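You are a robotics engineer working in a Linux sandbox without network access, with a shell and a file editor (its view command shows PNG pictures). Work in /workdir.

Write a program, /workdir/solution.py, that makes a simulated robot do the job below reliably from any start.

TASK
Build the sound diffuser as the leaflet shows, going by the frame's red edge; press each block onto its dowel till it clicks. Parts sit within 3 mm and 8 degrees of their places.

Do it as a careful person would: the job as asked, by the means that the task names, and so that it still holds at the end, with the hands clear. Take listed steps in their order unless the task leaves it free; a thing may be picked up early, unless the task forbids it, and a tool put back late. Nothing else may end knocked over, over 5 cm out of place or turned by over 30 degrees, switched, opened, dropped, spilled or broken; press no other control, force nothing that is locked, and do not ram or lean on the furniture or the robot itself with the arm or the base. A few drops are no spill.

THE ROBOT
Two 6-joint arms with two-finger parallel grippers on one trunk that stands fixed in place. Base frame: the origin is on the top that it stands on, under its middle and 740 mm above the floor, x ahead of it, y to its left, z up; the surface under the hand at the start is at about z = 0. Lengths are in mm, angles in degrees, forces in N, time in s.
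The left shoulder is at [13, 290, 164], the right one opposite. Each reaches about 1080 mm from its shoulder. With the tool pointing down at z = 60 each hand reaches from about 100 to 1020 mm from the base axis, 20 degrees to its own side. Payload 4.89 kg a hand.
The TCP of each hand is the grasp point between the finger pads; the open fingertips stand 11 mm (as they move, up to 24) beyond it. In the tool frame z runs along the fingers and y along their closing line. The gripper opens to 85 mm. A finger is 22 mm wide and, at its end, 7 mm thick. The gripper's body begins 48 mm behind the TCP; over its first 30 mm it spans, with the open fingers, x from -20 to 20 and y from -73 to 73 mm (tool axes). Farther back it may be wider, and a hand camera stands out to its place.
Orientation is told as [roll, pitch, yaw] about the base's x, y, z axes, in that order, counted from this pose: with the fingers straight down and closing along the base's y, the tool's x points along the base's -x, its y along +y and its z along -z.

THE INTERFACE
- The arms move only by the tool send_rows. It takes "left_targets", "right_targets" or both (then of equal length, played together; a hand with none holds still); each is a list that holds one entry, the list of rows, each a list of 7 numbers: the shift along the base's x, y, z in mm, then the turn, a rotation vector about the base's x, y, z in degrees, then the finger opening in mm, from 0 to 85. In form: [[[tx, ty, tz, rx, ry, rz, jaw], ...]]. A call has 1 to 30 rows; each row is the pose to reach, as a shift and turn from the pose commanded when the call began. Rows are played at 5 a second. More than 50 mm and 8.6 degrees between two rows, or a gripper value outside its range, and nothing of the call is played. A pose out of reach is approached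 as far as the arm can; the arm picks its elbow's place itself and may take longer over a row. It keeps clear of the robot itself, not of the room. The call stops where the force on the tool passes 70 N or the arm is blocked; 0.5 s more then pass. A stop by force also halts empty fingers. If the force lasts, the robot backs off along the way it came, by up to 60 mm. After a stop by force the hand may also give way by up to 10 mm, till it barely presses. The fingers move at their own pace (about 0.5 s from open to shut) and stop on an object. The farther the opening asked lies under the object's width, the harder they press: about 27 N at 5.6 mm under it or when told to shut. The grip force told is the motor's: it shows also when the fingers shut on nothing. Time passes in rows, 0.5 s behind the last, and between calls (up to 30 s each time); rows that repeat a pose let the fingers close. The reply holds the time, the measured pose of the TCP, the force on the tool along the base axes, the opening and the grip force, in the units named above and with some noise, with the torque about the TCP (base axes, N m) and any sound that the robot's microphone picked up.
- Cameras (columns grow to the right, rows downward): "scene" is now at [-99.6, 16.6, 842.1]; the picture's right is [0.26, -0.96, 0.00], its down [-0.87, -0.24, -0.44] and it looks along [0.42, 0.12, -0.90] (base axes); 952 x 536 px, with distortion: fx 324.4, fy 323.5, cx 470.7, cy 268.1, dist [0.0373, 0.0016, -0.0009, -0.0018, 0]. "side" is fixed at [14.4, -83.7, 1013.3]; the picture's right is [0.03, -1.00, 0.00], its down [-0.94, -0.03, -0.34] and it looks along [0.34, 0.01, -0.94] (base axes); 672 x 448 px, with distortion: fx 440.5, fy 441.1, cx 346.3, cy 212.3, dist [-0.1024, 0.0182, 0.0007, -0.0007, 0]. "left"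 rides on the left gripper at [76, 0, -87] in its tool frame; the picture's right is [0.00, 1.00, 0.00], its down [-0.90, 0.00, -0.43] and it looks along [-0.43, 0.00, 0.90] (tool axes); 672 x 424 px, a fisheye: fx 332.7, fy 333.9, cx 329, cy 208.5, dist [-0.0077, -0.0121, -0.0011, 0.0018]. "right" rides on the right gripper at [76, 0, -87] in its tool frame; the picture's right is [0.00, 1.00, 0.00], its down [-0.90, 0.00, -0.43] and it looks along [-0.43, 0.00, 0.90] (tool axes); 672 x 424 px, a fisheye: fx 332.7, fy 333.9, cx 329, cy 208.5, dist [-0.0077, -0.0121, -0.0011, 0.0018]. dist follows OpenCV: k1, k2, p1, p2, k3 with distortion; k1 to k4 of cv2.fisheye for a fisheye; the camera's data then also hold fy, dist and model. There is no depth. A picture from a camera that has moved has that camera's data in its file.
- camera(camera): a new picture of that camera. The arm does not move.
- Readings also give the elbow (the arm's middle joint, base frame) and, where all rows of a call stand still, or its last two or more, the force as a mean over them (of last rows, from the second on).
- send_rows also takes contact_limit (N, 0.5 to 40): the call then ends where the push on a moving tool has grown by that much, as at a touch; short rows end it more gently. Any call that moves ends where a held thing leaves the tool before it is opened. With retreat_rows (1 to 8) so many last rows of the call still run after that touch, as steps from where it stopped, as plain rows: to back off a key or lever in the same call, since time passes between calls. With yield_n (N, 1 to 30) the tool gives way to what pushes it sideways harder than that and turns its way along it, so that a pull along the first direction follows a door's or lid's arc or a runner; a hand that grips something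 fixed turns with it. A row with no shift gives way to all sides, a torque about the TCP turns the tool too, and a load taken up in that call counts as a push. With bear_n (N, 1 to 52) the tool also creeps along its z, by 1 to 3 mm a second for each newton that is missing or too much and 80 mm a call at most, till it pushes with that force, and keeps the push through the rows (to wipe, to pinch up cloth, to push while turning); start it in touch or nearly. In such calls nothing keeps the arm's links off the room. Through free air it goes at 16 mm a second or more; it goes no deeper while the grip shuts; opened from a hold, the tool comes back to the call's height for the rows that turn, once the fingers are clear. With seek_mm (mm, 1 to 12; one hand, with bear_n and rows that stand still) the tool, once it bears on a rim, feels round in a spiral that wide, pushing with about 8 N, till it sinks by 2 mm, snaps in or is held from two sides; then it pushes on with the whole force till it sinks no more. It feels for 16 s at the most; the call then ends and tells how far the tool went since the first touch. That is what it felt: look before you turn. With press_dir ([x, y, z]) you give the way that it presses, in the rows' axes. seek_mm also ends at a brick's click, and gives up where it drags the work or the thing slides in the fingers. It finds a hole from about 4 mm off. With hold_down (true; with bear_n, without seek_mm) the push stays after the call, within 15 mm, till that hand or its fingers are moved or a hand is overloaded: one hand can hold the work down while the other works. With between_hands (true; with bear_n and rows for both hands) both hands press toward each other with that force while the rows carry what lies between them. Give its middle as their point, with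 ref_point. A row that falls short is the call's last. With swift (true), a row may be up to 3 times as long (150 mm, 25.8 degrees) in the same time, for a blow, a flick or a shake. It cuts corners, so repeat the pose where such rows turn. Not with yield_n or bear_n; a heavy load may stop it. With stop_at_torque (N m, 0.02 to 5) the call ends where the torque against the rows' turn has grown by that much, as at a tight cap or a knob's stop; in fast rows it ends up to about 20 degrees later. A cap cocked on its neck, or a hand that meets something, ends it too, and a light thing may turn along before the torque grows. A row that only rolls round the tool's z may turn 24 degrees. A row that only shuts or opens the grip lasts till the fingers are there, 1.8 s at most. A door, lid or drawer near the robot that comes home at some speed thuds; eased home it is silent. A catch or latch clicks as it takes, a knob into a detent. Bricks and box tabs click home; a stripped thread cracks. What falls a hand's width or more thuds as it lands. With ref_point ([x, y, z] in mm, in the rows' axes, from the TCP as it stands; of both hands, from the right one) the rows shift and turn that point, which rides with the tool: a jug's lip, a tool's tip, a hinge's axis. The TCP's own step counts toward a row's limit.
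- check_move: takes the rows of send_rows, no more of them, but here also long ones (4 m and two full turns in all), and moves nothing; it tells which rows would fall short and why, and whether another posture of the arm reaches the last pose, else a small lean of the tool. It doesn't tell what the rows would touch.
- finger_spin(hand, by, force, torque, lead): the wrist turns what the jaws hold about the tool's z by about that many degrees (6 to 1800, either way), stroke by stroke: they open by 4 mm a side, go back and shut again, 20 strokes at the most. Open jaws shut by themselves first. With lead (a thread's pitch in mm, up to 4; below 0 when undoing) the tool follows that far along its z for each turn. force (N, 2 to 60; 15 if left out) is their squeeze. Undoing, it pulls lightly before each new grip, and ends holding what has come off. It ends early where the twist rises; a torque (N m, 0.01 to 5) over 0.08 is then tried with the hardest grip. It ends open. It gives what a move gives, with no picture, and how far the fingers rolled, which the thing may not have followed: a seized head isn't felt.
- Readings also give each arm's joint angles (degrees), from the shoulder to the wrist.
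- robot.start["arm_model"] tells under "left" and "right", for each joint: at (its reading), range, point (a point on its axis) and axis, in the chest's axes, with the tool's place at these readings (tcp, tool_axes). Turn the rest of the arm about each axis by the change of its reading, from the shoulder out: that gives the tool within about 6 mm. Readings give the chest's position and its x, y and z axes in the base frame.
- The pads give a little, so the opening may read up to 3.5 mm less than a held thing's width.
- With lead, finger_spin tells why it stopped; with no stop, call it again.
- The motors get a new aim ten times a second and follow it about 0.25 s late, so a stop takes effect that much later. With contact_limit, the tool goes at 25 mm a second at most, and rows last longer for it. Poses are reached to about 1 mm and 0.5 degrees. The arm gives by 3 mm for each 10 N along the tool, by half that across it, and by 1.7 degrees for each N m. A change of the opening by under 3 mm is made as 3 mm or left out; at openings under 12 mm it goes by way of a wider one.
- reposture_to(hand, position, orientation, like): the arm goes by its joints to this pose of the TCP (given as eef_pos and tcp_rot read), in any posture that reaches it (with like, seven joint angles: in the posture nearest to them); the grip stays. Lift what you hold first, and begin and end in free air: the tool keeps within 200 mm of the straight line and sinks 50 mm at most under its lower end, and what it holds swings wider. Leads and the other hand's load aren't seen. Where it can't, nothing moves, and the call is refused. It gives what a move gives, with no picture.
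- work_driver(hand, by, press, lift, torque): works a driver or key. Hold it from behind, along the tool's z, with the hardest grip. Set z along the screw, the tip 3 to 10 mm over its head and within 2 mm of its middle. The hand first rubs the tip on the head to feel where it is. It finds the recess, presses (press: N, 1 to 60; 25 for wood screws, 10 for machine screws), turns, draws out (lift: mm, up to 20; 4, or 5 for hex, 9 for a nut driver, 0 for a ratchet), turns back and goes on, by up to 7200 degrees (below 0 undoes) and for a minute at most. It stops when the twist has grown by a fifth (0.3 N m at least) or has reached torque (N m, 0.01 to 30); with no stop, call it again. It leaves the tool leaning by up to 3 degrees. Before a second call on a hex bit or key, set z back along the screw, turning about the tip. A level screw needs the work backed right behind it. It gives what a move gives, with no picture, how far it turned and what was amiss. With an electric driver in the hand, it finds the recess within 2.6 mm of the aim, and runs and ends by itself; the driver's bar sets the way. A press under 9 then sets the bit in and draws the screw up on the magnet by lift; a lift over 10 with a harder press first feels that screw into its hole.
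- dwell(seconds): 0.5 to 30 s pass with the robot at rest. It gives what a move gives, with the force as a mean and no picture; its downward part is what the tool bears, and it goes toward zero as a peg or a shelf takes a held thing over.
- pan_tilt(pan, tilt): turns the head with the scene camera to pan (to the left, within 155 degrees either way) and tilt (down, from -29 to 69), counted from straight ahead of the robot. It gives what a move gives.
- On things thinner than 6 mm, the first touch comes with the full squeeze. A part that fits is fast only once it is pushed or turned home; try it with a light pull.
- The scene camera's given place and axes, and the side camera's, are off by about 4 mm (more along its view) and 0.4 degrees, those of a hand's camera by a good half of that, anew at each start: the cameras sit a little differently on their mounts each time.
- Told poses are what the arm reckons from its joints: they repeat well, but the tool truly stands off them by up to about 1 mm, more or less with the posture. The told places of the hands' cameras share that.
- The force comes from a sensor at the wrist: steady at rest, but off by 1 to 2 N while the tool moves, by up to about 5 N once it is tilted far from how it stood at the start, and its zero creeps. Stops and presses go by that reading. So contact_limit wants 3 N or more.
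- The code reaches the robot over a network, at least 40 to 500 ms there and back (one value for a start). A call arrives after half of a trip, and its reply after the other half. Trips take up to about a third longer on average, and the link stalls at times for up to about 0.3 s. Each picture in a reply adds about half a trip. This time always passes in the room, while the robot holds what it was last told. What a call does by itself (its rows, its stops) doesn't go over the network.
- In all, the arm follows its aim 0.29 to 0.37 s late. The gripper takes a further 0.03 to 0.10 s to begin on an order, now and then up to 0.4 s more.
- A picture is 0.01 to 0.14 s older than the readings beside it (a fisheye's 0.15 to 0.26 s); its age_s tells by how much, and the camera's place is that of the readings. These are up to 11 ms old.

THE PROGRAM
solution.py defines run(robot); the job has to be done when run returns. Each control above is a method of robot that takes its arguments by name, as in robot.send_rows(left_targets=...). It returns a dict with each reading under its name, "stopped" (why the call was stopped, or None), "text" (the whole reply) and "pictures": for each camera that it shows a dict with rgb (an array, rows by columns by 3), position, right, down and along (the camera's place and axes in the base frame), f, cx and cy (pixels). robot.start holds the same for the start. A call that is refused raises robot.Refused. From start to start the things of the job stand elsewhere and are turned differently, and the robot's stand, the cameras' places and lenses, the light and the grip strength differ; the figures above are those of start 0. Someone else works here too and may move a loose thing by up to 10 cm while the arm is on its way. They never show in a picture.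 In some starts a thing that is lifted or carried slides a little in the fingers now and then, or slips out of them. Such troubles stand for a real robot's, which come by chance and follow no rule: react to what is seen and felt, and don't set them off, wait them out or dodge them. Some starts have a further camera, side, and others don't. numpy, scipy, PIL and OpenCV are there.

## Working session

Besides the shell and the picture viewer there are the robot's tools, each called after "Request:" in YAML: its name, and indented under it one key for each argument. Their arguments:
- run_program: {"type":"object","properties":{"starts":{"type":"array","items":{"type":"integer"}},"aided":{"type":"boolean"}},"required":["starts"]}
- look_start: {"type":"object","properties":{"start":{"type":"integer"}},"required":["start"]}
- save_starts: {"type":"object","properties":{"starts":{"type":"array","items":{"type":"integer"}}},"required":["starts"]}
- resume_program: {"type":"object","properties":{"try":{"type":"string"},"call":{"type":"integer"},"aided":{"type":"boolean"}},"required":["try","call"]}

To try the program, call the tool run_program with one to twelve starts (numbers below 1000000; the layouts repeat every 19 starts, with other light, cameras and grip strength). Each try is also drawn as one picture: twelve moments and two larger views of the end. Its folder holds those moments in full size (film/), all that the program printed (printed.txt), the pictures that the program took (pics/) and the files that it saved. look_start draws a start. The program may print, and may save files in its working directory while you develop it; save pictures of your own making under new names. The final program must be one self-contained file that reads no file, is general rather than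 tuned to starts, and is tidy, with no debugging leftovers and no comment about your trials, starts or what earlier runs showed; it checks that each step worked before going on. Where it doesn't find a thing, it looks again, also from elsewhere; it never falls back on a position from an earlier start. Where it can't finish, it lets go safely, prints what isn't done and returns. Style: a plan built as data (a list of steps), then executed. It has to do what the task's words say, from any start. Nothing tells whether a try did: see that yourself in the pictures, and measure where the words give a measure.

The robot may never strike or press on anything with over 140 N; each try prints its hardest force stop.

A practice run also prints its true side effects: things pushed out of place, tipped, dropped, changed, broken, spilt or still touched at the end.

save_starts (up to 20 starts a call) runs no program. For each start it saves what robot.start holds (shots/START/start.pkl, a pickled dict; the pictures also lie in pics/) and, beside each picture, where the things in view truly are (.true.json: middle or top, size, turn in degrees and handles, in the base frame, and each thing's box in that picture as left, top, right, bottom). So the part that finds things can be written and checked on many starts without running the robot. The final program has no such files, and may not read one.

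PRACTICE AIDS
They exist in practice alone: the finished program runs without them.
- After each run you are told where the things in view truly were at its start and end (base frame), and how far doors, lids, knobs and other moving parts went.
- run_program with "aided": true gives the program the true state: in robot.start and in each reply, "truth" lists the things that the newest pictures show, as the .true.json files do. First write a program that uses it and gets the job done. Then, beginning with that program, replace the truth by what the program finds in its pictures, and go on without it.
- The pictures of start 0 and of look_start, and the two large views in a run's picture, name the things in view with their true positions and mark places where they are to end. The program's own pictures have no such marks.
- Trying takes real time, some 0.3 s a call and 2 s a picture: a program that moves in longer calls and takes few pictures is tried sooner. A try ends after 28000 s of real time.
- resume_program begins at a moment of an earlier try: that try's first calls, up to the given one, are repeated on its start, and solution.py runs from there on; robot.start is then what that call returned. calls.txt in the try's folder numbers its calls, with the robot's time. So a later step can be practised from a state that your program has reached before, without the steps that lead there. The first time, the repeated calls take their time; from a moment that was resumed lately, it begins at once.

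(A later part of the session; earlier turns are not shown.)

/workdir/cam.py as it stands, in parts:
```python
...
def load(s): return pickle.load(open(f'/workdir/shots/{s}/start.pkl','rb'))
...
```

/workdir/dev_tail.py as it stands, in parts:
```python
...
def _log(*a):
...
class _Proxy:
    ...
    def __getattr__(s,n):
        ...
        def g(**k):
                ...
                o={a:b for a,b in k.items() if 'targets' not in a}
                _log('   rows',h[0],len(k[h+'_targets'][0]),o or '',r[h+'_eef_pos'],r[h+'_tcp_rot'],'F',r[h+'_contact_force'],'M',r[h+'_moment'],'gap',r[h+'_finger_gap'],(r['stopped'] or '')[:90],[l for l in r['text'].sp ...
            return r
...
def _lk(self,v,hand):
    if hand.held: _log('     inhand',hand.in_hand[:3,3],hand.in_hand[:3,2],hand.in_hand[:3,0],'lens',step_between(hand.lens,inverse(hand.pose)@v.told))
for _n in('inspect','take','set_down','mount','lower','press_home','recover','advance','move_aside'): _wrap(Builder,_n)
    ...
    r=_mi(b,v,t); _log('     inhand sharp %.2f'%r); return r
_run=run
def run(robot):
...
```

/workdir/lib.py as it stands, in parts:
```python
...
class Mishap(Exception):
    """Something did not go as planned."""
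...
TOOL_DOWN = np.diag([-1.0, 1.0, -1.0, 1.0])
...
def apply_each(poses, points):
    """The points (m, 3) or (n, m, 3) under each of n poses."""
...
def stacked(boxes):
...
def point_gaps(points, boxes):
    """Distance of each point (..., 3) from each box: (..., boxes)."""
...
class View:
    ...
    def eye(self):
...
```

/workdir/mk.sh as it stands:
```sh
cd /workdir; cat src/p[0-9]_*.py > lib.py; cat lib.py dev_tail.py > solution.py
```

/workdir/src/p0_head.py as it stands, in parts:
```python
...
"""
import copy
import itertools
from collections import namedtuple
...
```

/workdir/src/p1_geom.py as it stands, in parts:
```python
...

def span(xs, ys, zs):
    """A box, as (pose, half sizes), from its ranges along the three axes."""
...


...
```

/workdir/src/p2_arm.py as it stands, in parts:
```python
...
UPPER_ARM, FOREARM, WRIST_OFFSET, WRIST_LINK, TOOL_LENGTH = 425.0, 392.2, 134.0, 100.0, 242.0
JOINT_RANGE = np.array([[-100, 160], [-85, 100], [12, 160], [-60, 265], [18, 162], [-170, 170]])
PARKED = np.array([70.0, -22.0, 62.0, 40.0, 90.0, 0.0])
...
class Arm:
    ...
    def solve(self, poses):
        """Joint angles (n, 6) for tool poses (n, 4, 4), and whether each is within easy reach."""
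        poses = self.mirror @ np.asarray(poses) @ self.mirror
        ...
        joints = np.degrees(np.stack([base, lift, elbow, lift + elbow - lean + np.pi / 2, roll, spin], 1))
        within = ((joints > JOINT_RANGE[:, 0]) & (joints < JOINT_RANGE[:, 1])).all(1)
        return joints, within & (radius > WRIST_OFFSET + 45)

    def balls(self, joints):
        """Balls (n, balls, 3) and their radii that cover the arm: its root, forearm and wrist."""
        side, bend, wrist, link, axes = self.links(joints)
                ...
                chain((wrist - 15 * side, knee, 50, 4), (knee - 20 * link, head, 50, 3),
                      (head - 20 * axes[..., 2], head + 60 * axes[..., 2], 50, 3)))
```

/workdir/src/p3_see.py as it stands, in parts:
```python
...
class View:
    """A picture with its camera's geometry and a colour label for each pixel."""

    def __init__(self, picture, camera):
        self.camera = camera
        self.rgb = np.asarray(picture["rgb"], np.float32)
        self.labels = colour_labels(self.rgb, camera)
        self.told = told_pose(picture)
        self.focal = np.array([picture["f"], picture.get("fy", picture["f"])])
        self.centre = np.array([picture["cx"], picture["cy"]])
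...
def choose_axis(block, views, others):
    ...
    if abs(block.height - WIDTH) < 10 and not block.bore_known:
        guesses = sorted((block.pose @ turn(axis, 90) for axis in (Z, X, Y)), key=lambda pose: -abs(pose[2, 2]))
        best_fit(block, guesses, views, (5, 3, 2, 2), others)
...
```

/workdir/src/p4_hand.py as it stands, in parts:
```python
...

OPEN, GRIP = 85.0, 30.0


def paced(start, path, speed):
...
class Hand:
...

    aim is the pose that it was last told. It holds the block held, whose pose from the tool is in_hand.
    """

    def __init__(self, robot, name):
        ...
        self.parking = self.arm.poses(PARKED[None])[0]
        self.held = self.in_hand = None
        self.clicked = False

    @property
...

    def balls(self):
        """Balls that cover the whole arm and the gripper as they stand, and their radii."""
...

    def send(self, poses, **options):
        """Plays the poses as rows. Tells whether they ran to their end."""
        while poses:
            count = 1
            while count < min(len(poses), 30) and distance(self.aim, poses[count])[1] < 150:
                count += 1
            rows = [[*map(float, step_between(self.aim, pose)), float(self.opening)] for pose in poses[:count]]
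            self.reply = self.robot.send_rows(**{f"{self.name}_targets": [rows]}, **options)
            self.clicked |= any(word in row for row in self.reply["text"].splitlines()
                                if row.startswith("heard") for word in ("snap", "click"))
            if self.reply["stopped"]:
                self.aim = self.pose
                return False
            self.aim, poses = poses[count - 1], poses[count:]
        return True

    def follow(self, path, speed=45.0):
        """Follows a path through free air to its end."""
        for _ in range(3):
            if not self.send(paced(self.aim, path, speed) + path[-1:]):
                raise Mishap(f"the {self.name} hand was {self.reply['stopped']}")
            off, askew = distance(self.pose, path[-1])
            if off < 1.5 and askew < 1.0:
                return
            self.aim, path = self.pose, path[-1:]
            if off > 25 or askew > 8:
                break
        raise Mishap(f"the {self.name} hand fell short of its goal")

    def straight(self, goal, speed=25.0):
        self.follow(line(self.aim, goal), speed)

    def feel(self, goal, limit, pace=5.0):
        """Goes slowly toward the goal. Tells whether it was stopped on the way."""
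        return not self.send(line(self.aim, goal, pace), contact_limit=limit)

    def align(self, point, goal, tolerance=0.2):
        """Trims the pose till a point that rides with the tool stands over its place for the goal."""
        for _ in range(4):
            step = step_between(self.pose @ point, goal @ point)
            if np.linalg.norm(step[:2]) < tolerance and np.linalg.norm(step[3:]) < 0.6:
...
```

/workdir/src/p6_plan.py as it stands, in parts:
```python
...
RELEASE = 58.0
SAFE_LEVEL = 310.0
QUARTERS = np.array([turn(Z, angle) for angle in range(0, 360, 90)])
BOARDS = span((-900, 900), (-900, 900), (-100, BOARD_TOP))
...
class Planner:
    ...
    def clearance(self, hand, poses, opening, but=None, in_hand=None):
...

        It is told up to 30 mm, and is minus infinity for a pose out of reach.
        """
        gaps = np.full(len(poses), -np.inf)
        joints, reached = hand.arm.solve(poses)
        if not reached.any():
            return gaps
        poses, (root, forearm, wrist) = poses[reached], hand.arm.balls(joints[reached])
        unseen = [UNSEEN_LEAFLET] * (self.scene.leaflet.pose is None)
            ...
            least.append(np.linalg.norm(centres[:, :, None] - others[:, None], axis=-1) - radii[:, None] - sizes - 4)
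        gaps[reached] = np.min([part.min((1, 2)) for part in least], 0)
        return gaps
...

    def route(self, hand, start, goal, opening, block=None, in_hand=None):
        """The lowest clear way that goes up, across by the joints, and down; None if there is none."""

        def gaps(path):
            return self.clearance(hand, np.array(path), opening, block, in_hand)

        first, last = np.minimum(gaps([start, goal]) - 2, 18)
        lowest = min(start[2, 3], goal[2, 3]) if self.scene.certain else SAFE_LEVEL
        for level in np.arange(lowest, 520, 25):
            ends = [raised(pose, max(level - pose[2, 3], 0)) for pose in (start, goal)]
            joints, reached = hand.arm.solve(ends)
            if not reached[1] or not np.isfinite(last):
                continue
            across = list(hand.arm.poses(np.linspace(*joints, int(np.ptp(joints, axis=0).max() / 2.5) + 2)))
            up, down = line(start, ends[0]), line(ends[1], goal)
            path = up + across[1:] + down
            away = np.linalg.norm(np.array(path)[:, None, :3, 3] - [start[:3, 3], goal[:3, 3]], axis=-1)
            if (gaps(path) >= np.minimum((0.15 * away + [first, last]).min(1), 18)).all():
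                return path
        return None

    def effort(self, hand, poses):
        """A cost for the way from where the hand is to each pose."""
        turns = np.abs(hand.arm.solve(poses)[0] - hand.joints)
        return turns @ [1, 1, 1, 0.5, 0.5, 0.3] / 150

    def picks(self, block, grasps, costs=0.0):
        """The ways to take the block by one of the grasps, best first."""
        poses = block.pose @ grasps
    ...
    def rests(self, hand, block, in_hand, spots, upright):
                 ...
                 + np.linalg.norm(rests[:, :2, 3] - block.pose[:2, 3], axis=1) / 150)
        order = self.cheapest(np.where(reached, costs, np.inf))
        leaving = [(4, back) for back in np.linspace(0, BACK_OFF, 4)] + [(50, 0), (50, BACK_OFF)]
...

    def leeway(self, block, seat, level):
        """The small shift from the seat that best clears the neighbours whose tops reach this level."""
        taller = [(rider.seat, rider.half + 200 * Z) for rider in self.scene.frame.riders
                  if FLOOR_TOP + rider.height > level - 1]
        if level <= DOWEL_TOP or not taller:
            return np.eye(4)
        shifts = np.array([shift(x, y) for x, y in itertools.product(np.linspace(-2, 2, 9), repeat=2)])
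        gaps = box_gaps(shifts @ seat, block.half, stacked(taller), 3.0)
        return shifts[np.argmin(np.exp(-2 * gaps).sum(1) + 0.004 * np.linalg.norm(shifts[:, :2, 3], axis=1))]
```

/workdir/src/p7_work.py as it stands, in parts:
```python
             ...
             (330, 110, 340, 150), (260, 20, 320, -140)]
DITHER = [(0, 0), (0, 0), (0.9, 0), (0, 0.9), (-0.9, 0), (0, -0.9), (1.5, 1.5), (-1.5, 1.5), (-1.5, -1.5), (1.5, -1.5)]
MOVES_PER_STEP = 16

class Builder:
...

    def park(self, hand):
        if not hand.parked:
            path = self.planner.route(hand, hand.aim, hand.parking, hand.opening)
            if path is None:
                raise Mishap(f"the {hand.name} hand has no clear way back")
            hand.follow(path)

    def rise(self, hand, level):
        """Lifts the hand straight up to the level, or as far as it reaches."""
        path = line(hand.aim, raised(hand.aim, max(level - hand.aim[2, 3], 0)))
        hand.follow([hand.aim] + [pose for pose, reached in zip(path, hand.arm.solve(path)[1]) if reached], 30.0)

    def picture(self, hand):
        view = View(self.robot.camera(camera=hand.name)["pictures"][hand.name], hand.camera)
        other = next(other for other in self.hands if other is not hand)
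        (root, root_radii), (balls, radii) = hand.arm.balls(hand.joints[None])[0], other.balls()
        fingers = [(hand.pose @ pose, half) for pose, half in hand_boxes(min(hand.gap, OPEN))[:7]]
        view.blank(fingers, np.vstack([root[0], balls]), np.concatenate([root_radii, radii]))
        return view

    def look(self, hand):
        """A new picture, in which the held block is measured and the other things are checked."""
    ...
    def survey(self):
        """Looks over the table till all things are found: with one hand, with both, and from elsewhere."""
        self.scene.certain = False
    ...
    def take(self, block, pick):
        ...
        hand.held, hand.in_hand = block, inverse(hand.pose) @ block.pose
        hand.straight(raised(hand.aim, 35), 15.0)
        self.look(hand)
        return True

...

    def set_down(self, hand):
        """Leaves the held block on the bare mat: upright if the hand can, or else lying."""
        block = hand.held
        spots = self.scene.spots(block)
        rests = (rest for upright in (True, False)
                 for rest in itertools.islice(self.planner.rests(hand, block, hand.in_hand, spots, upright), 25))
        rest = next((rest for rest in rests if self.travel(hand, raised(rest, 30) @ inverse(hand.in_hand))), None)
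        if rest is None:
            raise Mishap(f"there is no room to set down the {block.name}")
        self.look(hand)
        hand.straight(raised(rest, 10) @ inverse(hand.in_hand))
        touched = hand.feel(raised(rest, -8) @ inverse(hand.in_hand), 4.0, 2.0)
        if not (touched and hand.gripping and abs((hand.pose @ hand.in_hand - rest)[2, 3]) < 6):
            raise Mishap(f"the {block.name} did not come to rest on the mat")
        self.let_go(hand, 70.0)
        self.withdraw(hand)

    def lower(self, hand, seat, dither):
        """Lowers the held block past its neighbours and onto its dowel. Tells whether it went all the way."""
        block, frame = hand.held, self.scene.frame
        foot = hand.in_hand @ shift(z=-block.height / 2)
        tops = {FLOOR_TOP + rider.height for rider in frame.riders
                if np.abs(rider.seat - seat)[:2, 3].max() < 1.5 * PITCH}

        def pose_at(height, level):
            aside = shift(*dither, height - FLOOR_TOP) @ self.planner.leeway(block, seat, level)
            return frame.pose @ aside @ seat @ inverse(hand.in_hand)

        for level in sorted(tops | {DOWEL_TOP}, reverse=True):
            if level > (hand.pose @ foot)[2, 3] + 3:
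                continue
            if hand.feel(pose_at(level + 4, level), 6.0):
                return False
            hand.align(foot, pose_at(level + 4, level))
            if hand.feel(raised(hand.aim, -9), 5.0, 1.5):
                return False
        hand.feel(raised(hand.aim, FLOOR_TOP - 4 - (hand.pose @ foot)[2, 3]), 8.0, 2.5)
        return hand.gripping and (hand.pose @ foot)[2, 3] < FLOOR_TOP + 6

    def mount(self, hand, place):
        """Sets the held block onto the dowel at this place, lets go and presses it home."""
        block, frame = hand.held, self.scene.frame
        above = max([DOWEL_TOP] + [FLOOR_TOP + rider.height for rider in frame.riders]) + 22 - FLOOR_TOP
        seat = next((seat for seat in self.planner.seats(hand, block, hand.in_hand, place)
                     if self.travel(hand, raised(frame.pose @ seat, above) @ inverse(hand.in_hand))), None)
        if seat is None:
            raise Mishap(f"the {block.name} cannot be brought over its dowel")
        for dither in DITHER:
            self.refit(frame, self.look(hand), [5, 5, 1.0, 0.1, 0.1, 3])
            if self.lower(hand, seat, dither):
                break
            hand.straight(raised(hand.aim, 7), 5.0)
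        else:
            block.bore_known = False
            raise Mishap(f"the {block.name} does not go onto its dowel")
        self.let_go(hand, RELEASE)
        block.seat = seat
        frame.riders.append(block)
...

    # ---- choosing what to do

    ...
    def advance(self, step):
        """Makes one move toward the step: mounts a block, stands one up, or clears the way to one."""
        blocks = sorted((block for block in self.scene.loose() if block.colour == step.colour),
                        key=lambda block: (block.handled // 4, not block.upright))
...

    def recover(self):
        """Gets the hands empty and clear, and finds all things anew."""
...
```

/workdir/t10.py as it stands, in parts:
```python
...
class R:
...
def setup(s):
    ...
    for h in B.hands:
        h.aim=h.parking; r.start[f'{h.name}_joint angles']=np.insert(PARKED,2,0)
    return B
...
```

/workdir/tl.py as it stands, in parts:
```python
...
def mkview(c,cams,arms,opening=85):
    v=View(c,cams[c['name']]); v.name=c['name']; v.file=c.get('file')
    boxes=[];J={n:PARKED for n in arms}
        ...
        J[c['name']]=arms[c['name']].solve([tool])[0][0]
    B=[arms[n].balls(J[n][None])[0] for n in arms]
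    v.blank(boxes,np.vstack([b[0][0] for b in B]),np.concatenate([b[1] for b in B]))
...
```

```bash
cd /workdir && python - <<'E'
import re
def sub(f,a,b,n=1):
    s=open(f).read(); assert s.count(a)>=1,(f,a); assert n==0 or s.count(a)==n,(f,a,s.count(a)); open(f,'w').write(s.replace(a,b))
# arm: soft range
sub('src/p2_arm.py','''        """Joint angles (n, 6) for tool poses (n, 4, 4), and whether each is within easy reach."""''',
 '''        """Joint angles (n, 6) for tool poses (n, 4, 4), and by how many degrees each is within easy reach."""''')
sub('src/p2_arm.py','''        within = ((joints > JOINT_RANGE[:, 0]) & (joints < JOINT_RANGE[:, 1])).all(1)
        return joints, within & (radius > WRIST_OFFSET + 45)''','''        spare = np.minimum(joints - JOINT_RANGE[:, 0], JOINT_RANGE[:, 1] - joints).min(1)
        return joints, np.minimum(spare, (radius - WRIST_OFFSET - 45) / 4)''')
sub('src/p2_arm.py','[12, 160], [-60, 265], [18, 162], [-170, 170]','[14, 159], [-60, 265], [20, 160], [-169, 169]')
# view
sub('src/p3_see.py','''    """A picture with its camera's geometry and a colour label for each pixel."""

    def __init__(self, picture, camera):
        self.camera = camera
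''','''    """A picture with its camera's geometry and a colour label for each pixel. told is the camera's nominal pose."""

    def __init__(self, picture, camera, told):
        self.camera, self.told = camera, told
''')
sub('src/p3_see.py','''        self.told = told_pose(picture)
''','')
sub('src/p3_see.py','''        guesses = sorted((block.pose @ turn(axis, 90) for axis in (Z, X, Y)), key=lambda pose: -abs(pose[2, 2]))''',
'''        guesses = sorted((block.pose, block.pose @ turn(X, 90), block.pose @ turn(Y, 90)),
                         key=lambda pose: -abs(pose[2, 2]))''')
sub('src/p3_see.py','''        self.clicked = False
''','''        self.pressed = self.clicked = False
''')
sub('tl.py',"v=View(c,cams[c['name']]);","v=View(c,cams[c['name']],told_pose(c));")
# hand
s=open('src/p4_hand.py').read()
i=s.index('    def send(self'); s=s[:i]+'''    def send(self, poses, **options):
        """Plays the poses as rows. Tells whether they ran to their end."""
        while poses:
            count = 1
            while count < min(len(poses), 30) and distance(self.aim, poses[count])[1] < 150:
                count += 1
            rows = [[*map(float, step_between(self.aim, pose)), float(self.opening)] for pose in poses[:count]]
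            self.reply = self.robot.send_rows(**{f"{self.name}_targets": [rows]}, **options)
            self.clicked |= any(word in row for row in self.reply["text"].splitlines()
                                if row.startswith("heard") for word in ("snap", "click"))
            if self.reply["stopped"]:
                on_line = "row's line" in self.reply["stopped"]
                self.aim = nearest([self.aim] + poses[:count], self.pose) if on_line else self.pose
                return False
            self.aim, poses = poses[count - 1], poses[count:]
        return True

    def follow(self, path, speed=45.0):
        """Follows a path through free air to its end."""
        for _ in range(3):
            if not self.send(paced(self.aim, path, speed) + path[-1:]):
                raise Mishap(f"the {self.name} hand was {self.reply['stopped']}")
            error = step_between(self.aim, self.pose)
            if np.abs(error).max() < 0.9:
                return
            self.aim, path = nudged(self.aim, error * (np.abs(error) > 0.6)), path[-1:]
            if np.linalg.norm(error[:3]) > 25 or np.linalg.norm(error[3:]) > 8:
                break
        raise Mishap(f"the {self.name} hand fell short of its goal")

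    def straight(self, goal, speed=25.0):
        self.follow(line(self.aim, goal), speed)

    def feel(self, goal, limit, pace=5.0):
        """Goes slowly toward the goal. Tells whether it was stopped on the way."""
        return not self.send(line(self.aim, goal, pace), contact_limit=limit)

    def square_up(self):
        """The arm lets small errors of turn stand; a short twist and back makes it take them out."""
        if distance(self.aim, self.pose)[1] > 0.25:
            self.send([self.aim @ turn(Z, 1.6), self.aim, self.aim])

    def seek(self):
        """Feels round with the held block till it sinks onto what it bears on, and pushes it on."""
        self.send([self.aim] * 3, bear_n=16.0, seek_mm=3.0)

    def press(self, force):
        """Pushes along the fingers with this force."""
        if self.send([self.aim] * 8, bear_n=force):
            self.aim = self.aim @ shift(z=(inverse(self.aim) @ self.pose)[2, 3] + GIVE * force)

    def set_jaw(self, opening):
        self.opening = opening
        self.send([self.aim] * 2)
'''
s=s.replace("OPEN, GRIP = 85.0, 30.0\n","OPEN, GRIP = 85.0, 30.0\nGIVE = 0.3\n")
open('src/p4_hand.py','w').write(s)
sub('src/p1_geom.py','''def span(xs''','''def nearest(path, pose):
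    """The pose on the path that lies nearest to the given one."""
    dense = path[:1] + [point for start, end in zip(path, path[1:]) for point in line(start, end, 0.5)]
    return min(dense, key=lambda point: np.linalg.norm(point[:3, 3] - pose[:3, 3]))


def span(xs''')
# planner
sub('src/p6_plan.py','''        It is told up to 30 mm, and is minus infinity for a pose out of reach.
        """
        gaps = np.full(len(poses), -np.inf)
        joints, reached = hand.arm.solve(poses)
''','''        It is told up to 30 mm. The end of the arm's reach counts as an obstacle, too.
        """
        joints, spare = hand.arm.solve(poses)
        gaps, reached = ROOM + 7 * spare, spare > -5
''')
sub('src/p6_plan.py','''        gaps[reached] = np.min([part.min((1, 2)) for part in least], 0)''','''        gaps[reached] = np.min([part.min((1, 2)) for part in least] + [gaps[reached]], 0)''')
s=open('src/p6_plan.py').read()
i=s.index('    def route(self'); j=s.index('    def effort(')
s=s[:i]+'''    def route(self, hand, start, goal, opening, block=None, in_hand=None):
        """The lowest clear way that goes up, across by the joints, and down; None if there is none."""
        ends = np.array([start, goal])
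        margins = np.clip(self.clearance(hand, ends, opening, block, in_hand) - 2, [-16, -2], ROOM)

        def clear(path):
            away = np.linalg.norm(path[:, None, :3, 3] - ends[:, :3, 3], axis=-1)
            wanted = np.minimum((0.15 * away + margins).min(1), ROOM)
            return self.clearance(hand, path, opening, block, in_hand) >= wanted

        columns = [np.array([raised(end, lift) for lift in np.arange(0, max(520 - end[2, 3], 1), 12.5)]) for end in ends]
        counts = [np.append(clear(column), False).argmin() for column in columns]
        if counts[1] == 0:
            return None
        lowest = ends[:, 2, 3].min() if self.scene.certain else SAFE_LEVEL
        if block is None and distance(start, goal)[0] > 60:
            lowest = max(lowest, OVER_BLOCKS)
        stages = dict.fromkeys(tuple(int(np.clip((level - end[2, 3]) / 12.5 + 1.5, 1, max(count, 1)))
                                     for end, count in zip(ends, counts)) for level in np.arange(lowest, 530, 25))
        for bulge, (up, down) in itertools.product(BULGES, stages):
            first, last = hand.arm.solve([columns[0][up - 1], columns[1][down - 1]])[0]
            parts = np.linspace(0, 1, int((np.abs(last - first) + 3 * np.abs(bulge)).max() / 2.5) + 2)[1:, None]
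            across = hand.arm.poses(first + parts * (last - first) + np.sin(np.pi * parts) * bulge)
            if clear(across[::-4]).all() and clear(across).all():
                return [*columns[0][1:up], *across, *columns[1][:down][::-1]]
        return None

'''+s[j:]
s=s.replace('''SAFE_LEVEL = 310.0
''','''ROOM = 18.0
OVER_BLOCKS, SAFE_LEVEL = 175.0, 310.0
# Detours for the middle of a way, in joint angles.
BULGES = np.array([[0, 0, 0, 0, 0, 0], [0, 15, -25, -10, 0, 0], [-25, 0, 0, 0, 0, 0], [25, 0, 0, 0, 0, 0],
                   [0, -10, -10, -20, 0, 0]])
''')
s=s.replace('''        joints, reached = hand.arm.solve(poses)
        start = hand''','''        joints, spare = hand.arm.solve(poses)
        start = hand''').replace("np.where(reached, costs, np.inf)","np.where(spare > 0, costs, np.inf)")
open('src/p6_plan.py','w').write(s)
E
grep -n "solve(" src/*.py | cut -c1-170
```

```text
src/p2_arm.py:61:    def solve(self, poses):
src/p3_see.py:276:            step = np.linalg.solve(terms.T @ (terms * trust[:, None]) + np.diag(weights),
src/p6_plan.py:55:        joints, spare = hand.arm.solve(poses)
src/p6_plan.py:105:            first, last = hand.arm.solve([columns[0][up - 1], columns[1][down - 1]])[0]
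src/p6_plan.py:114:        turns = np.abs(hand.arm.solve(poses)[0] - hand.joints)
src/p6_plan.py:155:        joints, spare = hand.arm.solve(poses)
src/p6_plan.py:156:        start = hand.arm.solve([block.pose @ inverse(in_hand)])[0]
src/p7_work.py:46:        hand.follow([hand.aim] + [pose for pose, reached in zip(path, hand.arm.solve(path)[1]) if reached], 30.0)
```

```bash
cd /workdir && python - <<'E'
def sub(f,a,b,n=1):
    s=open(f).read(); assert s.count(a)>=1,(f,a); assert n==0 or s.count(a)==n,(f,a,s.count(a)); open(f,'w').write(s.replace(a,b))
sub('src/p2_arm.py','that cover the arm: its root, forearm and wrist."""','that cover the arm: its root, forearm, wrist and gripper."""')
sub('src/p2_arm.py','''                      (head - 20 * axes[..., 2], head + 60 * axes[..., 2], 50, 3)))
''','''                      (head - 20 * axes[..., 2], head + 60 * axes[..., 2], 50, 3)),
                chain((head + axes @ [35, 0, 137], head + 222 * axes[..., 2], 80, 2)))

    def all_balls(self, joints):
        """The balls of the whole arm in one posture, and their radii."""
        chains = [(centres[0], radii) for centres, radii in self.balls(joints[None])]
        return [np.concatenate(part) for part in zip(*chains)]
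''')
s=open('src/p4_hand.py').read()
i=s.index('    def balls(self)'); j=s.index('    def send(')
s=s[:i]+s[j:]
s=s.replace('''    aim is the pose that it was last told. It holds the block held, whose pose from the tool is in_hand.
''','''    aim is the pose that it was last told, and standby its posture while the other arm works.
    It holds the block held, whose pose from the tool is in_hand.
''').replace('''        self.held = self.in_hand = None
''','''        self.standby = self.joints
        self.held = self.in_hand = None
''')
open('src/p4_hand.py','w').write(s)
s=open('src/p6_plan.py').read()
i=s.index('        poses, (root, forearm, wrist) = '); j=s.index('        gaps[reached] = np.min(')
s=s[:i]+'''        poses, (root, forearm, wrist, _) = poses[reached], hand.arm.balls(joints[reached])
        unseen = [UNSEEN_LEAFLET] * (self.scene.leaflet.pose is None)
        things = stacked(self.scene.boxes(but) + HEAD_POST + unseen + [BOARDS])
        parts = stacked(hand_boxes(opening) + ([] if in_hand is None else [(in_hand, but.half)]))
        other = next(other for other in self.hands if other is not hand)
        centres, radii = other.arm.all_balls(other.standby)
        idle = centres[None], radii
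        least = [box_gaps(poses[:, None] @ parts[0], parts[1], things)]
        for centres, radii in ((root[0][:, 4:], root[1][4:]), forearm, wrist):
            least.append(point_gaps(centres, things) - radii[:, None] - 4)
        for centres, radii in (root, forearm, idle):
            least.append(point_gaps(apply_each(inverse(poses), centres), parts) - radii[:, None] - 4)
        for (centres, radii), (others, sizes) in ((wrist, root), (wrist, idle), (forearm, idle)):
            least.append(np.linalg.norm(centres[:, :, None] - others[:, None], axis=-1) - radii[:, None] - sizes - 4)
'''+s[j:]
s=s.replace("[-16, -2], ROOM)","[-16, 0], ROOM)")
i=s.index('    def leeway(')
s=s[:i]+'''    def leeway(self, block, seat, level):
        """The small shift from the seat that best clears the tops at this level; taller neighbours are guides."""
        taller = [rider for rider in self.scene.frame.riders if FLOOR_TOP + rider.height > level - 1]
        if level <= DOWEL_TOP or not taller:
            return np.eye(4)
        shifts = np.array([shift(x, y) for x, y in itertools.product(np.linspace(-2, 2, 17), repeat=2)])
        gaps = box_gaps(shifts @ seat, block.half, stacked([(rider.seat, rider.half + 200 * Z) for rider in taller]), 3.0)
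        weights = [1.0 if FLOOR_TOP + rider.height < level + 1 else 0.15 for rider in taller]
        return shifts[np.argmin(np.exp(-2 * gaps) @ weights + 0.004 * np.linalg.norm(shifts[:, :2, 3], axis=1))]
'''
open('src/p6_plan.py','w').write(s)
sub('src/p0_head.py','import copy\n','import contextlib\nimport copy\n')

s=open('src/p7_work.py').read()
def swap(name,nxt,new):
    global s
    i=s.index('    def %s('%name); j=s.index(nxt,i+5); s=s[:i]+new+s[j:]
swap('park','    def rise','''    def park(self, hand):
        if not hand.parked:
            path = self.planner.route(hand, hand.aim, hand.parking, hand.opening)
            if path is None:
                raise Mishap(f"the {hand.name} hand has no clear way back")
            hand.follow(path)
        hand.standby = PARKED

''')
swap('rise','    def picture','''    def rise(self, hand, level):
        """Lifts the hand straight up to the level, or as far as it reaches."""
        path = line(hand.aim, raised(hand.aim, max(level - hand.aim[2, 3], 0)))
        path = path[:np.append(hand.arm.solve(path)[1] > -3, False).argmin()]
        if path and distance(hand.aim, path[-1])[0] > 5:
            hand.follow(path, 30.0)

''')
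swap('picture','    def look','''    def picture(self, hand):
        view = View(self.robot.camera(camera=hand.name)["pictures"][hand.name], hand.camera, hand.pose @ hand.lens)
        other = next(other for other in self.hands if other is not hand)
        (root, root_radii), (balls, radii) = hand.arm.balls(hand.joints[None])[0], other.arm.all_balls(other.joints)
        fingers = [(hand.pose @ pose, half) for pose, half in hand_boxes(min(hand.gap, OPEN))[:7]]
        view.blank(fingers, np.vstack([root[0], balls]), np.concatenate([root_radii, radii]))
        return view

''')
s=s.replace('''"""Looks over the table till all things are found: with one hand, with both, and from elsewhere."""''','''"""Looks over the table with both hands till all things are found, from more places if need be."""''')
s=s.replace('''        hand.straight(raised(hand.aim, 35), 15.0)
        self.look(hand)
''','''        lifted = np.array([raised(hand.aim, lift) for lift in range(35, 170, 15)])
        free = self.planner.clearance(hand, lifted, WIDTH, block, hand.in_hand) > 5
        hand.straight(lifted[free.argmax()], 15.0)
        self.look(hand)
''')
swap('set_down','    def lower','''    def set_down(self, hand):
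        """Leaves the held block on the bare mat: upright if the hand can, or else lying."""
        block = hand.held
        spots = self.scene.spots(block)
        rests = (rest for upright in (True, False)
                 for rest in itertools.islice(self.planner.rests(hand, block, hand.in_hand, spots, upright), 25))
        rest = next((rest for rest in rests if self.travel(hand, raised(rest, 30) @ inverse(hand.in_hand))), None)
        if rest is None:
            raise Mishap(f"there is no room to set down the {block.name}")
        self.look(hand)
        hand.straight(raised(rest, 12) @ inverse(hand.in_hand))
        touched = hand.feel(raised(rest, -8) @ inverse(hand.in_hand), 4.0, 2.0)
        if not (touched and hand.gripping and abs((hand.pose @ hand.in_hand - rest)[2, 3]) < 6):
            self.scene.bare &= np.linalg.norm(GROUND - rest[:3, 3] * [1, 1, 0], axis=-1) > 25
            raise Mishap(f"the {block.name} did not come to rest on the mat")
        self.let_go(hand, 70.0)
        self.withdraw(hand)

''')
swap('lower','    # ---- choosing','''    def lower(self, hand, seat, dither):
        """Lowers the held block past its neighbours and onto its dowel. Tells whether it went all the way."""
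        block, frame = hand.held, self.scene.frame
        tops = {FLOOR_TOP + rider.height for rider in frame.riders
                if np.abs(rider.seat - seat)[:2, 3].max() < 1.5 * PITCH}

        def pose_at(height, level):
            aside = shift(*dither, height - FLOOR_TOP) @ self.planner.leeway(block, seat, level)
            return frame.pose @ aside @ seat @ inverse(hand.in_hand)

        def down():
            return hand.clicked or hand.gripping and hand.pose[2, 3] < pose_at(FLOOR_TOP + 6, DOWEL_TOP)[2, 3]

        for level in sorted(tops | {DOWEL_TOP}, reverse=True):
            if hand.feel(pose_at(level + 4, level), 6.0):
                return down()
            hand.square_up()
            if level > DOWEL_TOP and hand.feel(pose_at(level - 6, level), 5.0, 2.0):
                return down()
        hand.feel(pose_at(FLOOR_TOP - 4, DOWEL_TOP), 6.0, 2.5)
        if hand.gripping and not down():
            hand.seek()
        return down()

    def mount(self, hand, place):
        """Sets the held block onto the dowel at this place and lets go."""
        block, frame = hand.held, self.scene.frame
        above = max([DOWEL_TOP] + [FLOOR_TOP + rider.height for rider in frame.riders]) + 22 - FLOOR_TOP
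        seat = next((seat for seat in self.planner.seats(hand, block, hand.in_hand, place)
                     if self.travel(hand, raised(frame.pose @ seat, above) @ inverse(hand.in_hand))), None)
        if seat is None:
            raise Mishap(f"the {block.name} cannot be brought over its dowel")
        hand.clicked = False
        for dither in DITHER:
            self.refit(frame, self.look(hand), [5, 5, 1.0, 0.1, 0.1, 3])
            if not any(np.allclose(seat, other) for other in self.planner.seats(hand, block, hand.in_hand, place)):
                raise Mishap(f"the {block.name} has shifted too far in the hand")
            start = hand.aim
            if self.lower(hand, seat, dither):
                break
            hand.straight(raised(hand.aim, start[2, 3] - hand.aim[2, 3]), 10.0)
        else:
            block.bore_known = False
            raise Mishap(f"the {block.name} does not go onto its dowel")
        block.seat = seat
        frame.riders.append(block)
        self.let_go(hand, RELEASE)
        frame.move(frame.pose)
        hand.straight(raised(hand.aim, OVERLAP + 22))
        block.pressed = block.clicked = hand.clicked

    def press_home(self, block):
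        """Presses on the mounted block's top with the shut fingers, ever harder till it clicks."""
        tops = block.pose @ shift(z=block.height / 2 + fingertip(0.0)) @ QUARTERS @ TOOL_DOWN
        for hand in sorted(self.hands, key=lambda hand: hand.parked):
            hand.opening, hand.clicked = 0.0, False
            top = next((top for top in tops[np.argsort(self.planner.effort(hand, tops))]
                        if self.travel(hand, raised(top, 14))), None)
            if top is not None:
                break
            hand.opening = OPEN
        else:
            raise Mishap(f"no hand reaches the top of the {block.name}")
        if not hand.feel(raised(top, -8), 6.0, 2.5) and not hand.clicked:
            raise Mishap(f"the {block.name} is not on its dowel")
        for force in PRESSES:
            if not hand.clicked:
                hand.press(force)
        block.pressed, block.clicked = True, hand.clicked
        hand.opening = OPEN
        hand.straight(raised(top, 50))

''')
s=s.replace('''        """Makes one move toward the step: mounts a block, stands one up, or clears the way to one."""
''','''        """Makes one move toward the step: presses or mounts a block, stands one up, or clears the way to one."""
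        if self.rider_at(step.place):
            return self.press_home(self.rider_at(step.place))
''')
i=s.index('    def recover(')
s=s[:i]+'''    def empty(self, hand):
        """Sets down what the hand holds, if need be just where it is, and lifts the hand clear."""
        if hand.held and hand.gripping:
            with contextlib.suppress(Mishap):
                self.rise(hand, 220.0)
                self.set_down(hand)
        if hand.held:
            if hand.gripping:
                hand.feel(raised(hand.aim, -hand.aim[2, 3]), 4.0)
            self.let_go(hand, RELEASE)
        self.rise(hand, SAFE_LEVEL if self.calibrated else 400.0)
        hand.opening = OPEN

    def recover(self):
        """Gets the hands empty and clear, and finds all things anew."""
        for hand in self.hands:
            self.empty(hand)
            if not self.calibrated:
                hand.standby = hand.joints
        if not self.calibrated:
            with contextlib.suppress(Mishap):
                self.park(self.hands[0])
            for hand in reversed(self.hands):
                self.park(hand)
        self.survey()

    def rider_at(self, place):
        return next((rider for rider in self.scene.frame.riders
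                     if np.allclose(rider.seat[:2, 3], np.multiply(place, PITCH))), None)

    def carry_out(self, step):
        """Tells whether the step got done."""
        self.planner.whim = 0.0
        for _ in range(MOVES_PER_STEP):
            try:
                if not self.scene.certain:
                    self.recover()
                self.advance(step)
            except (Mishap, self.robot.Refused) as mishap:
                print(f"The {step.colour} block for {step.place}: {mishap}.")
                self.scene.certain = False
                self.planner.whim += 0.15
            if self.rider_at(step.place) and self.rider_at(step.place).pressed:
                return True
        return False

    def finish(self):
        for hand in self.hands:
            with contextlib.suppress(Mishap, self.robot.Refused):
                if not hand.parked:
                    self.empty(hand)
                    self.park(hand)


def run(robot):
    builder = Builder(robot)
    for step in PLAN:
        if not builder.carry_out(step):
            break
    builder.finish()
    for step in PLAN:
        block = builder.rider_at(step.place)
        if not (block and block.clicked):
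            print(f"Not done: the {step.colour} block for {step.place} "
                  + ("has not clicked." if block else "is not on its dowel."))
'''
s=s.replace('''DITHER = [(0, 0), (0, 0), (0.9, 0), (0, 0.9), (-0.9, 0), (0, -0.9), (1.5, 1.5), (-1.5, 1.5), (-1.5, -1.5), (1.5, -1.5)]
''','''# Where a block is aimed from its seat, attempt by attempt, and how hard it is then pressed.
DITHER = [(0, 0), (0.7, 0.7), (-0.7, -0.7), (0.7, -0.7), (-0.7, 0.7), (0, 0), (1.5, 0), (0, 1.5), (-1.5, 0), (0, -1.5)]
PRESSES = (25.0, 38.0, 52.0, 52.0)
''')
open('src/p7_work.py','w').write(s)
sub('dev_tail.py',"r[h+'_contact_force'],'M',r[h+'_moment'],'gap',r[h+'_finger_gap'],(r['stopped'] or '')[:90]","r[h+'_contact_force'],'gap',r[h+'_finger_gap'],(r['stopped'] or '').replace('the force on the tool changed by as much as was asked','CONTACT').split('; the commanded')[0].split('hand): ')[-1][:90]")
sub('dev_tail.py',",'lens',step_between(hand.lens,inverse(hand.pose)@v.told))",")")
sub('dev_tail.py',"_run=run",'''_sd=Hand.send
def _send(self,poses,**o):
    r=_sd(self,poses,**o); e=step_between(self.aim,self.pose)
    if np.abs(e).max()>.55: _log('        err',e)
    return r
Hand.send=_send
_run=run''')
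sub('tl.py',"B=[arms[n].balls(J[n][None])[0] for n in arms]","B=[arms[n].balls(J[n][None])[0] for n in arms]")
sub('t10.py',"h.aim=h.parking;","h.aim=h.parking; h.standby=PARKED;")
E
sh mk.sh; cat > t14.py <<'E'
from t10 import *
for s in range(19):
    r=R(); r.start=dict(cam.load(s)); B=Builder(r); out=[]
    for h in B.hands:
        h.aim=raised(h.aim,max(400-h.aim[2,3],0)); J,sp=h.arm.solve([h.aim]); h.standby=J[0]; out.append((h.aim[:3,3].round().tolist(),round(sp[0])))
    for h in B.hands:
        p=B.planner.route(h,h.aim,h.parking,85); out.append(p and len(p)); h.standby=PARKED
    B=setup(s); B.scene.certain=False; t=time.time()
    for h in B.hands:
        side=1 if h.name=='left' else -1; a=h.parking; o=''
        for x,y,z,yaw in NEAR_TOUR+WIDE_TOUR:
            g=shift(x,50+side*(y-50),z)@turn(Z,side*yaw)@TOOL_DOWN
            if B.planner.route(h,a,g,85) is None: o+='-'; continue
            a=g; o+='P' if B.planner.route(h,a,h.parking,85) is None else '.'
        out.append(o)
    print(s,*out,'%.1f'%(time.time()-t))
E
python t14.py
```

```text
0 ([471.0, -439.0, 400.0], 58) ([636.0, 71.0, 400.0], 38) 38 22 ............ ..........-. 1.5
1 ([568.0, -434.0, 400.0], 68) ([561.0, 18.0, 400.0], 45) 36 19 ............ ..........-. 1.5
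2 ([575.0, -423.0, 400.0], 67) ([558.0, 61.0, 400.0], 51) 36 20 ............ ..........-. 2.5
3 ([500.0, -421.0, 400.0], 65) ([561.0, 21.0, 400.0], 45) 37 19 ............ ..........-. 1.7
4 ([653.0, -282.0, 400.0], 52) ([551.0, 106.0, 400.0], 56) 29 22 ............ ..........-. 2.0
5 ([512.0, -394.0, 400.0], 68) ([560.0, 32.0, 400.0], 47) 35 19 ............ ..........-. 2.1
6 ([506.0, -547.0, 400.0], 67) ([558.0, 58.0, 400.0], 50) 43 20 ............ ..........-. 1.9
7 ([559.0, -525.0, 400.0], 68) ([475.0, -15.0, 400.0], 53) 40 19 ............ ..........-. 1.8
8 ([543.0, -441.0, 400.0], 70) ([561.0, -13.0, 400.0], 40) 37 29 ............ ..........-. 1.7
9 ([560.0, -464.0, 400.0], 69) ([546.0, 130.0, 400.0], 59) 38 23 ............ ..........-. 2.1
10 ([504.0, -358.0, 400.0], 67) ([555.0, 80.0, 400.0], 53) 33 21 ............ ..........-. 1.7
11 ([550.0, -469.0, 400.0], 70) ([599.0, 141.0, 400.0], 52) 38 24 ............ ..........-. 1.6
12 ([567.0, -365.0, 400.0], 68) ([541.0, 149.0, 400.0], 61) 33 23 ............ ..........-. 1.6
13 ([508.0, -437.0, 400.0], 67) ([559.0, 45.0, 400.0], 49) 37 20 ............ ..........-. 1.6
14 ([436.0, -403.0, 400.0], 49) ([556.0, 75.0, 400.0], 52) 37 21 ............ ..........-. 1.8
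15 ([547.0, -552.0, 400.0], 69) ([475.0, -17.0, 400.0], 53) 42 19 ............ ..........-. 1.7
16 ([512.0, -421.0, 400.0], 68) ([560.0, 40.0, 400.0], 48) 36 20 ............ ..........-. 1.6
17 ([412.0, -448.0, 400.0], 44) ([384.0, -59.0, 400.0], 57) 40 43 ............ ..........-. 1.7
18 ([573.0, -474.0, 400.0], 67) ([644.0, 66.0, 400.0], 35) 38 22 ............ ..........-. 2.5
```

Request:
run_program:
  starts: [0]

```text
start 0: the program ran to its end; ended at 751 s after 329 calls; force stops 0; side effects: none; picture: runs/011_start0/film.png
truly, at the start (base frame, mm): diffuser frame middle [325.0, 40.0, 18.0], turned -98.0 degrees; cream diffuser block middle [234.0, 213.0, 28.0], turned -99.0 degrees; cream diffuser block middle [242.0, -132.0, 28.0], turned -95.0 degrees; orange diffuser block middle [233.0, 311.0, 31.0], turned 4.0 degrees; orange diffuser block middle [394.0, -143.0, 31.0], turned 33.0 degrees; teal diffuser block middle [327.0, 212.0, 56.0], turned -87.0 degrees; teal diffuser block middle [319.0, -198.0, 31.0], turned -100.0 degrees; brown diffuser block middle [370.0, 294.0, 31.0], turned 120.0 degrees; brown diffuser block middle [400.0, -218.0, 70.0], turned -94.0 degrees; diffuser leaflet middle [580.0, 55.0, 133.0], turned -89.0 degrees; second block board middle [330.0, -175.0, 4.0], turned -90.0 degrees
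truly, at the end (base frame, mm): diffuser frame middle [327.0, 40.0, 18.0], turned -98.0 degrees; cream diffuser block middle [373.0, 33.0, 35.0], turned -98.0 degrees; cream diffuser block middle [288.0, 92.0, 35.0], turned 81.0 degrees; orange diffuser block middle [274.0, 1.0, 49.0], turned -97.0 degrees; orange diffuser block middle [334.0, 85.0, 49.0], turned 81.0 degrees; teal diffuser block middle [366.0, -13.0, 63.0], turned -98.0 degrees; teal diffuser block middle [281.0, 47.0, 63.0], turned 82.0 degrees; brown diffuser block middle [327.0, 40.0, 77.0], turned -9.0 degrees; brown diffuser block middle [379.0, 79.0, 77.0], turned 171.0 degrees
```

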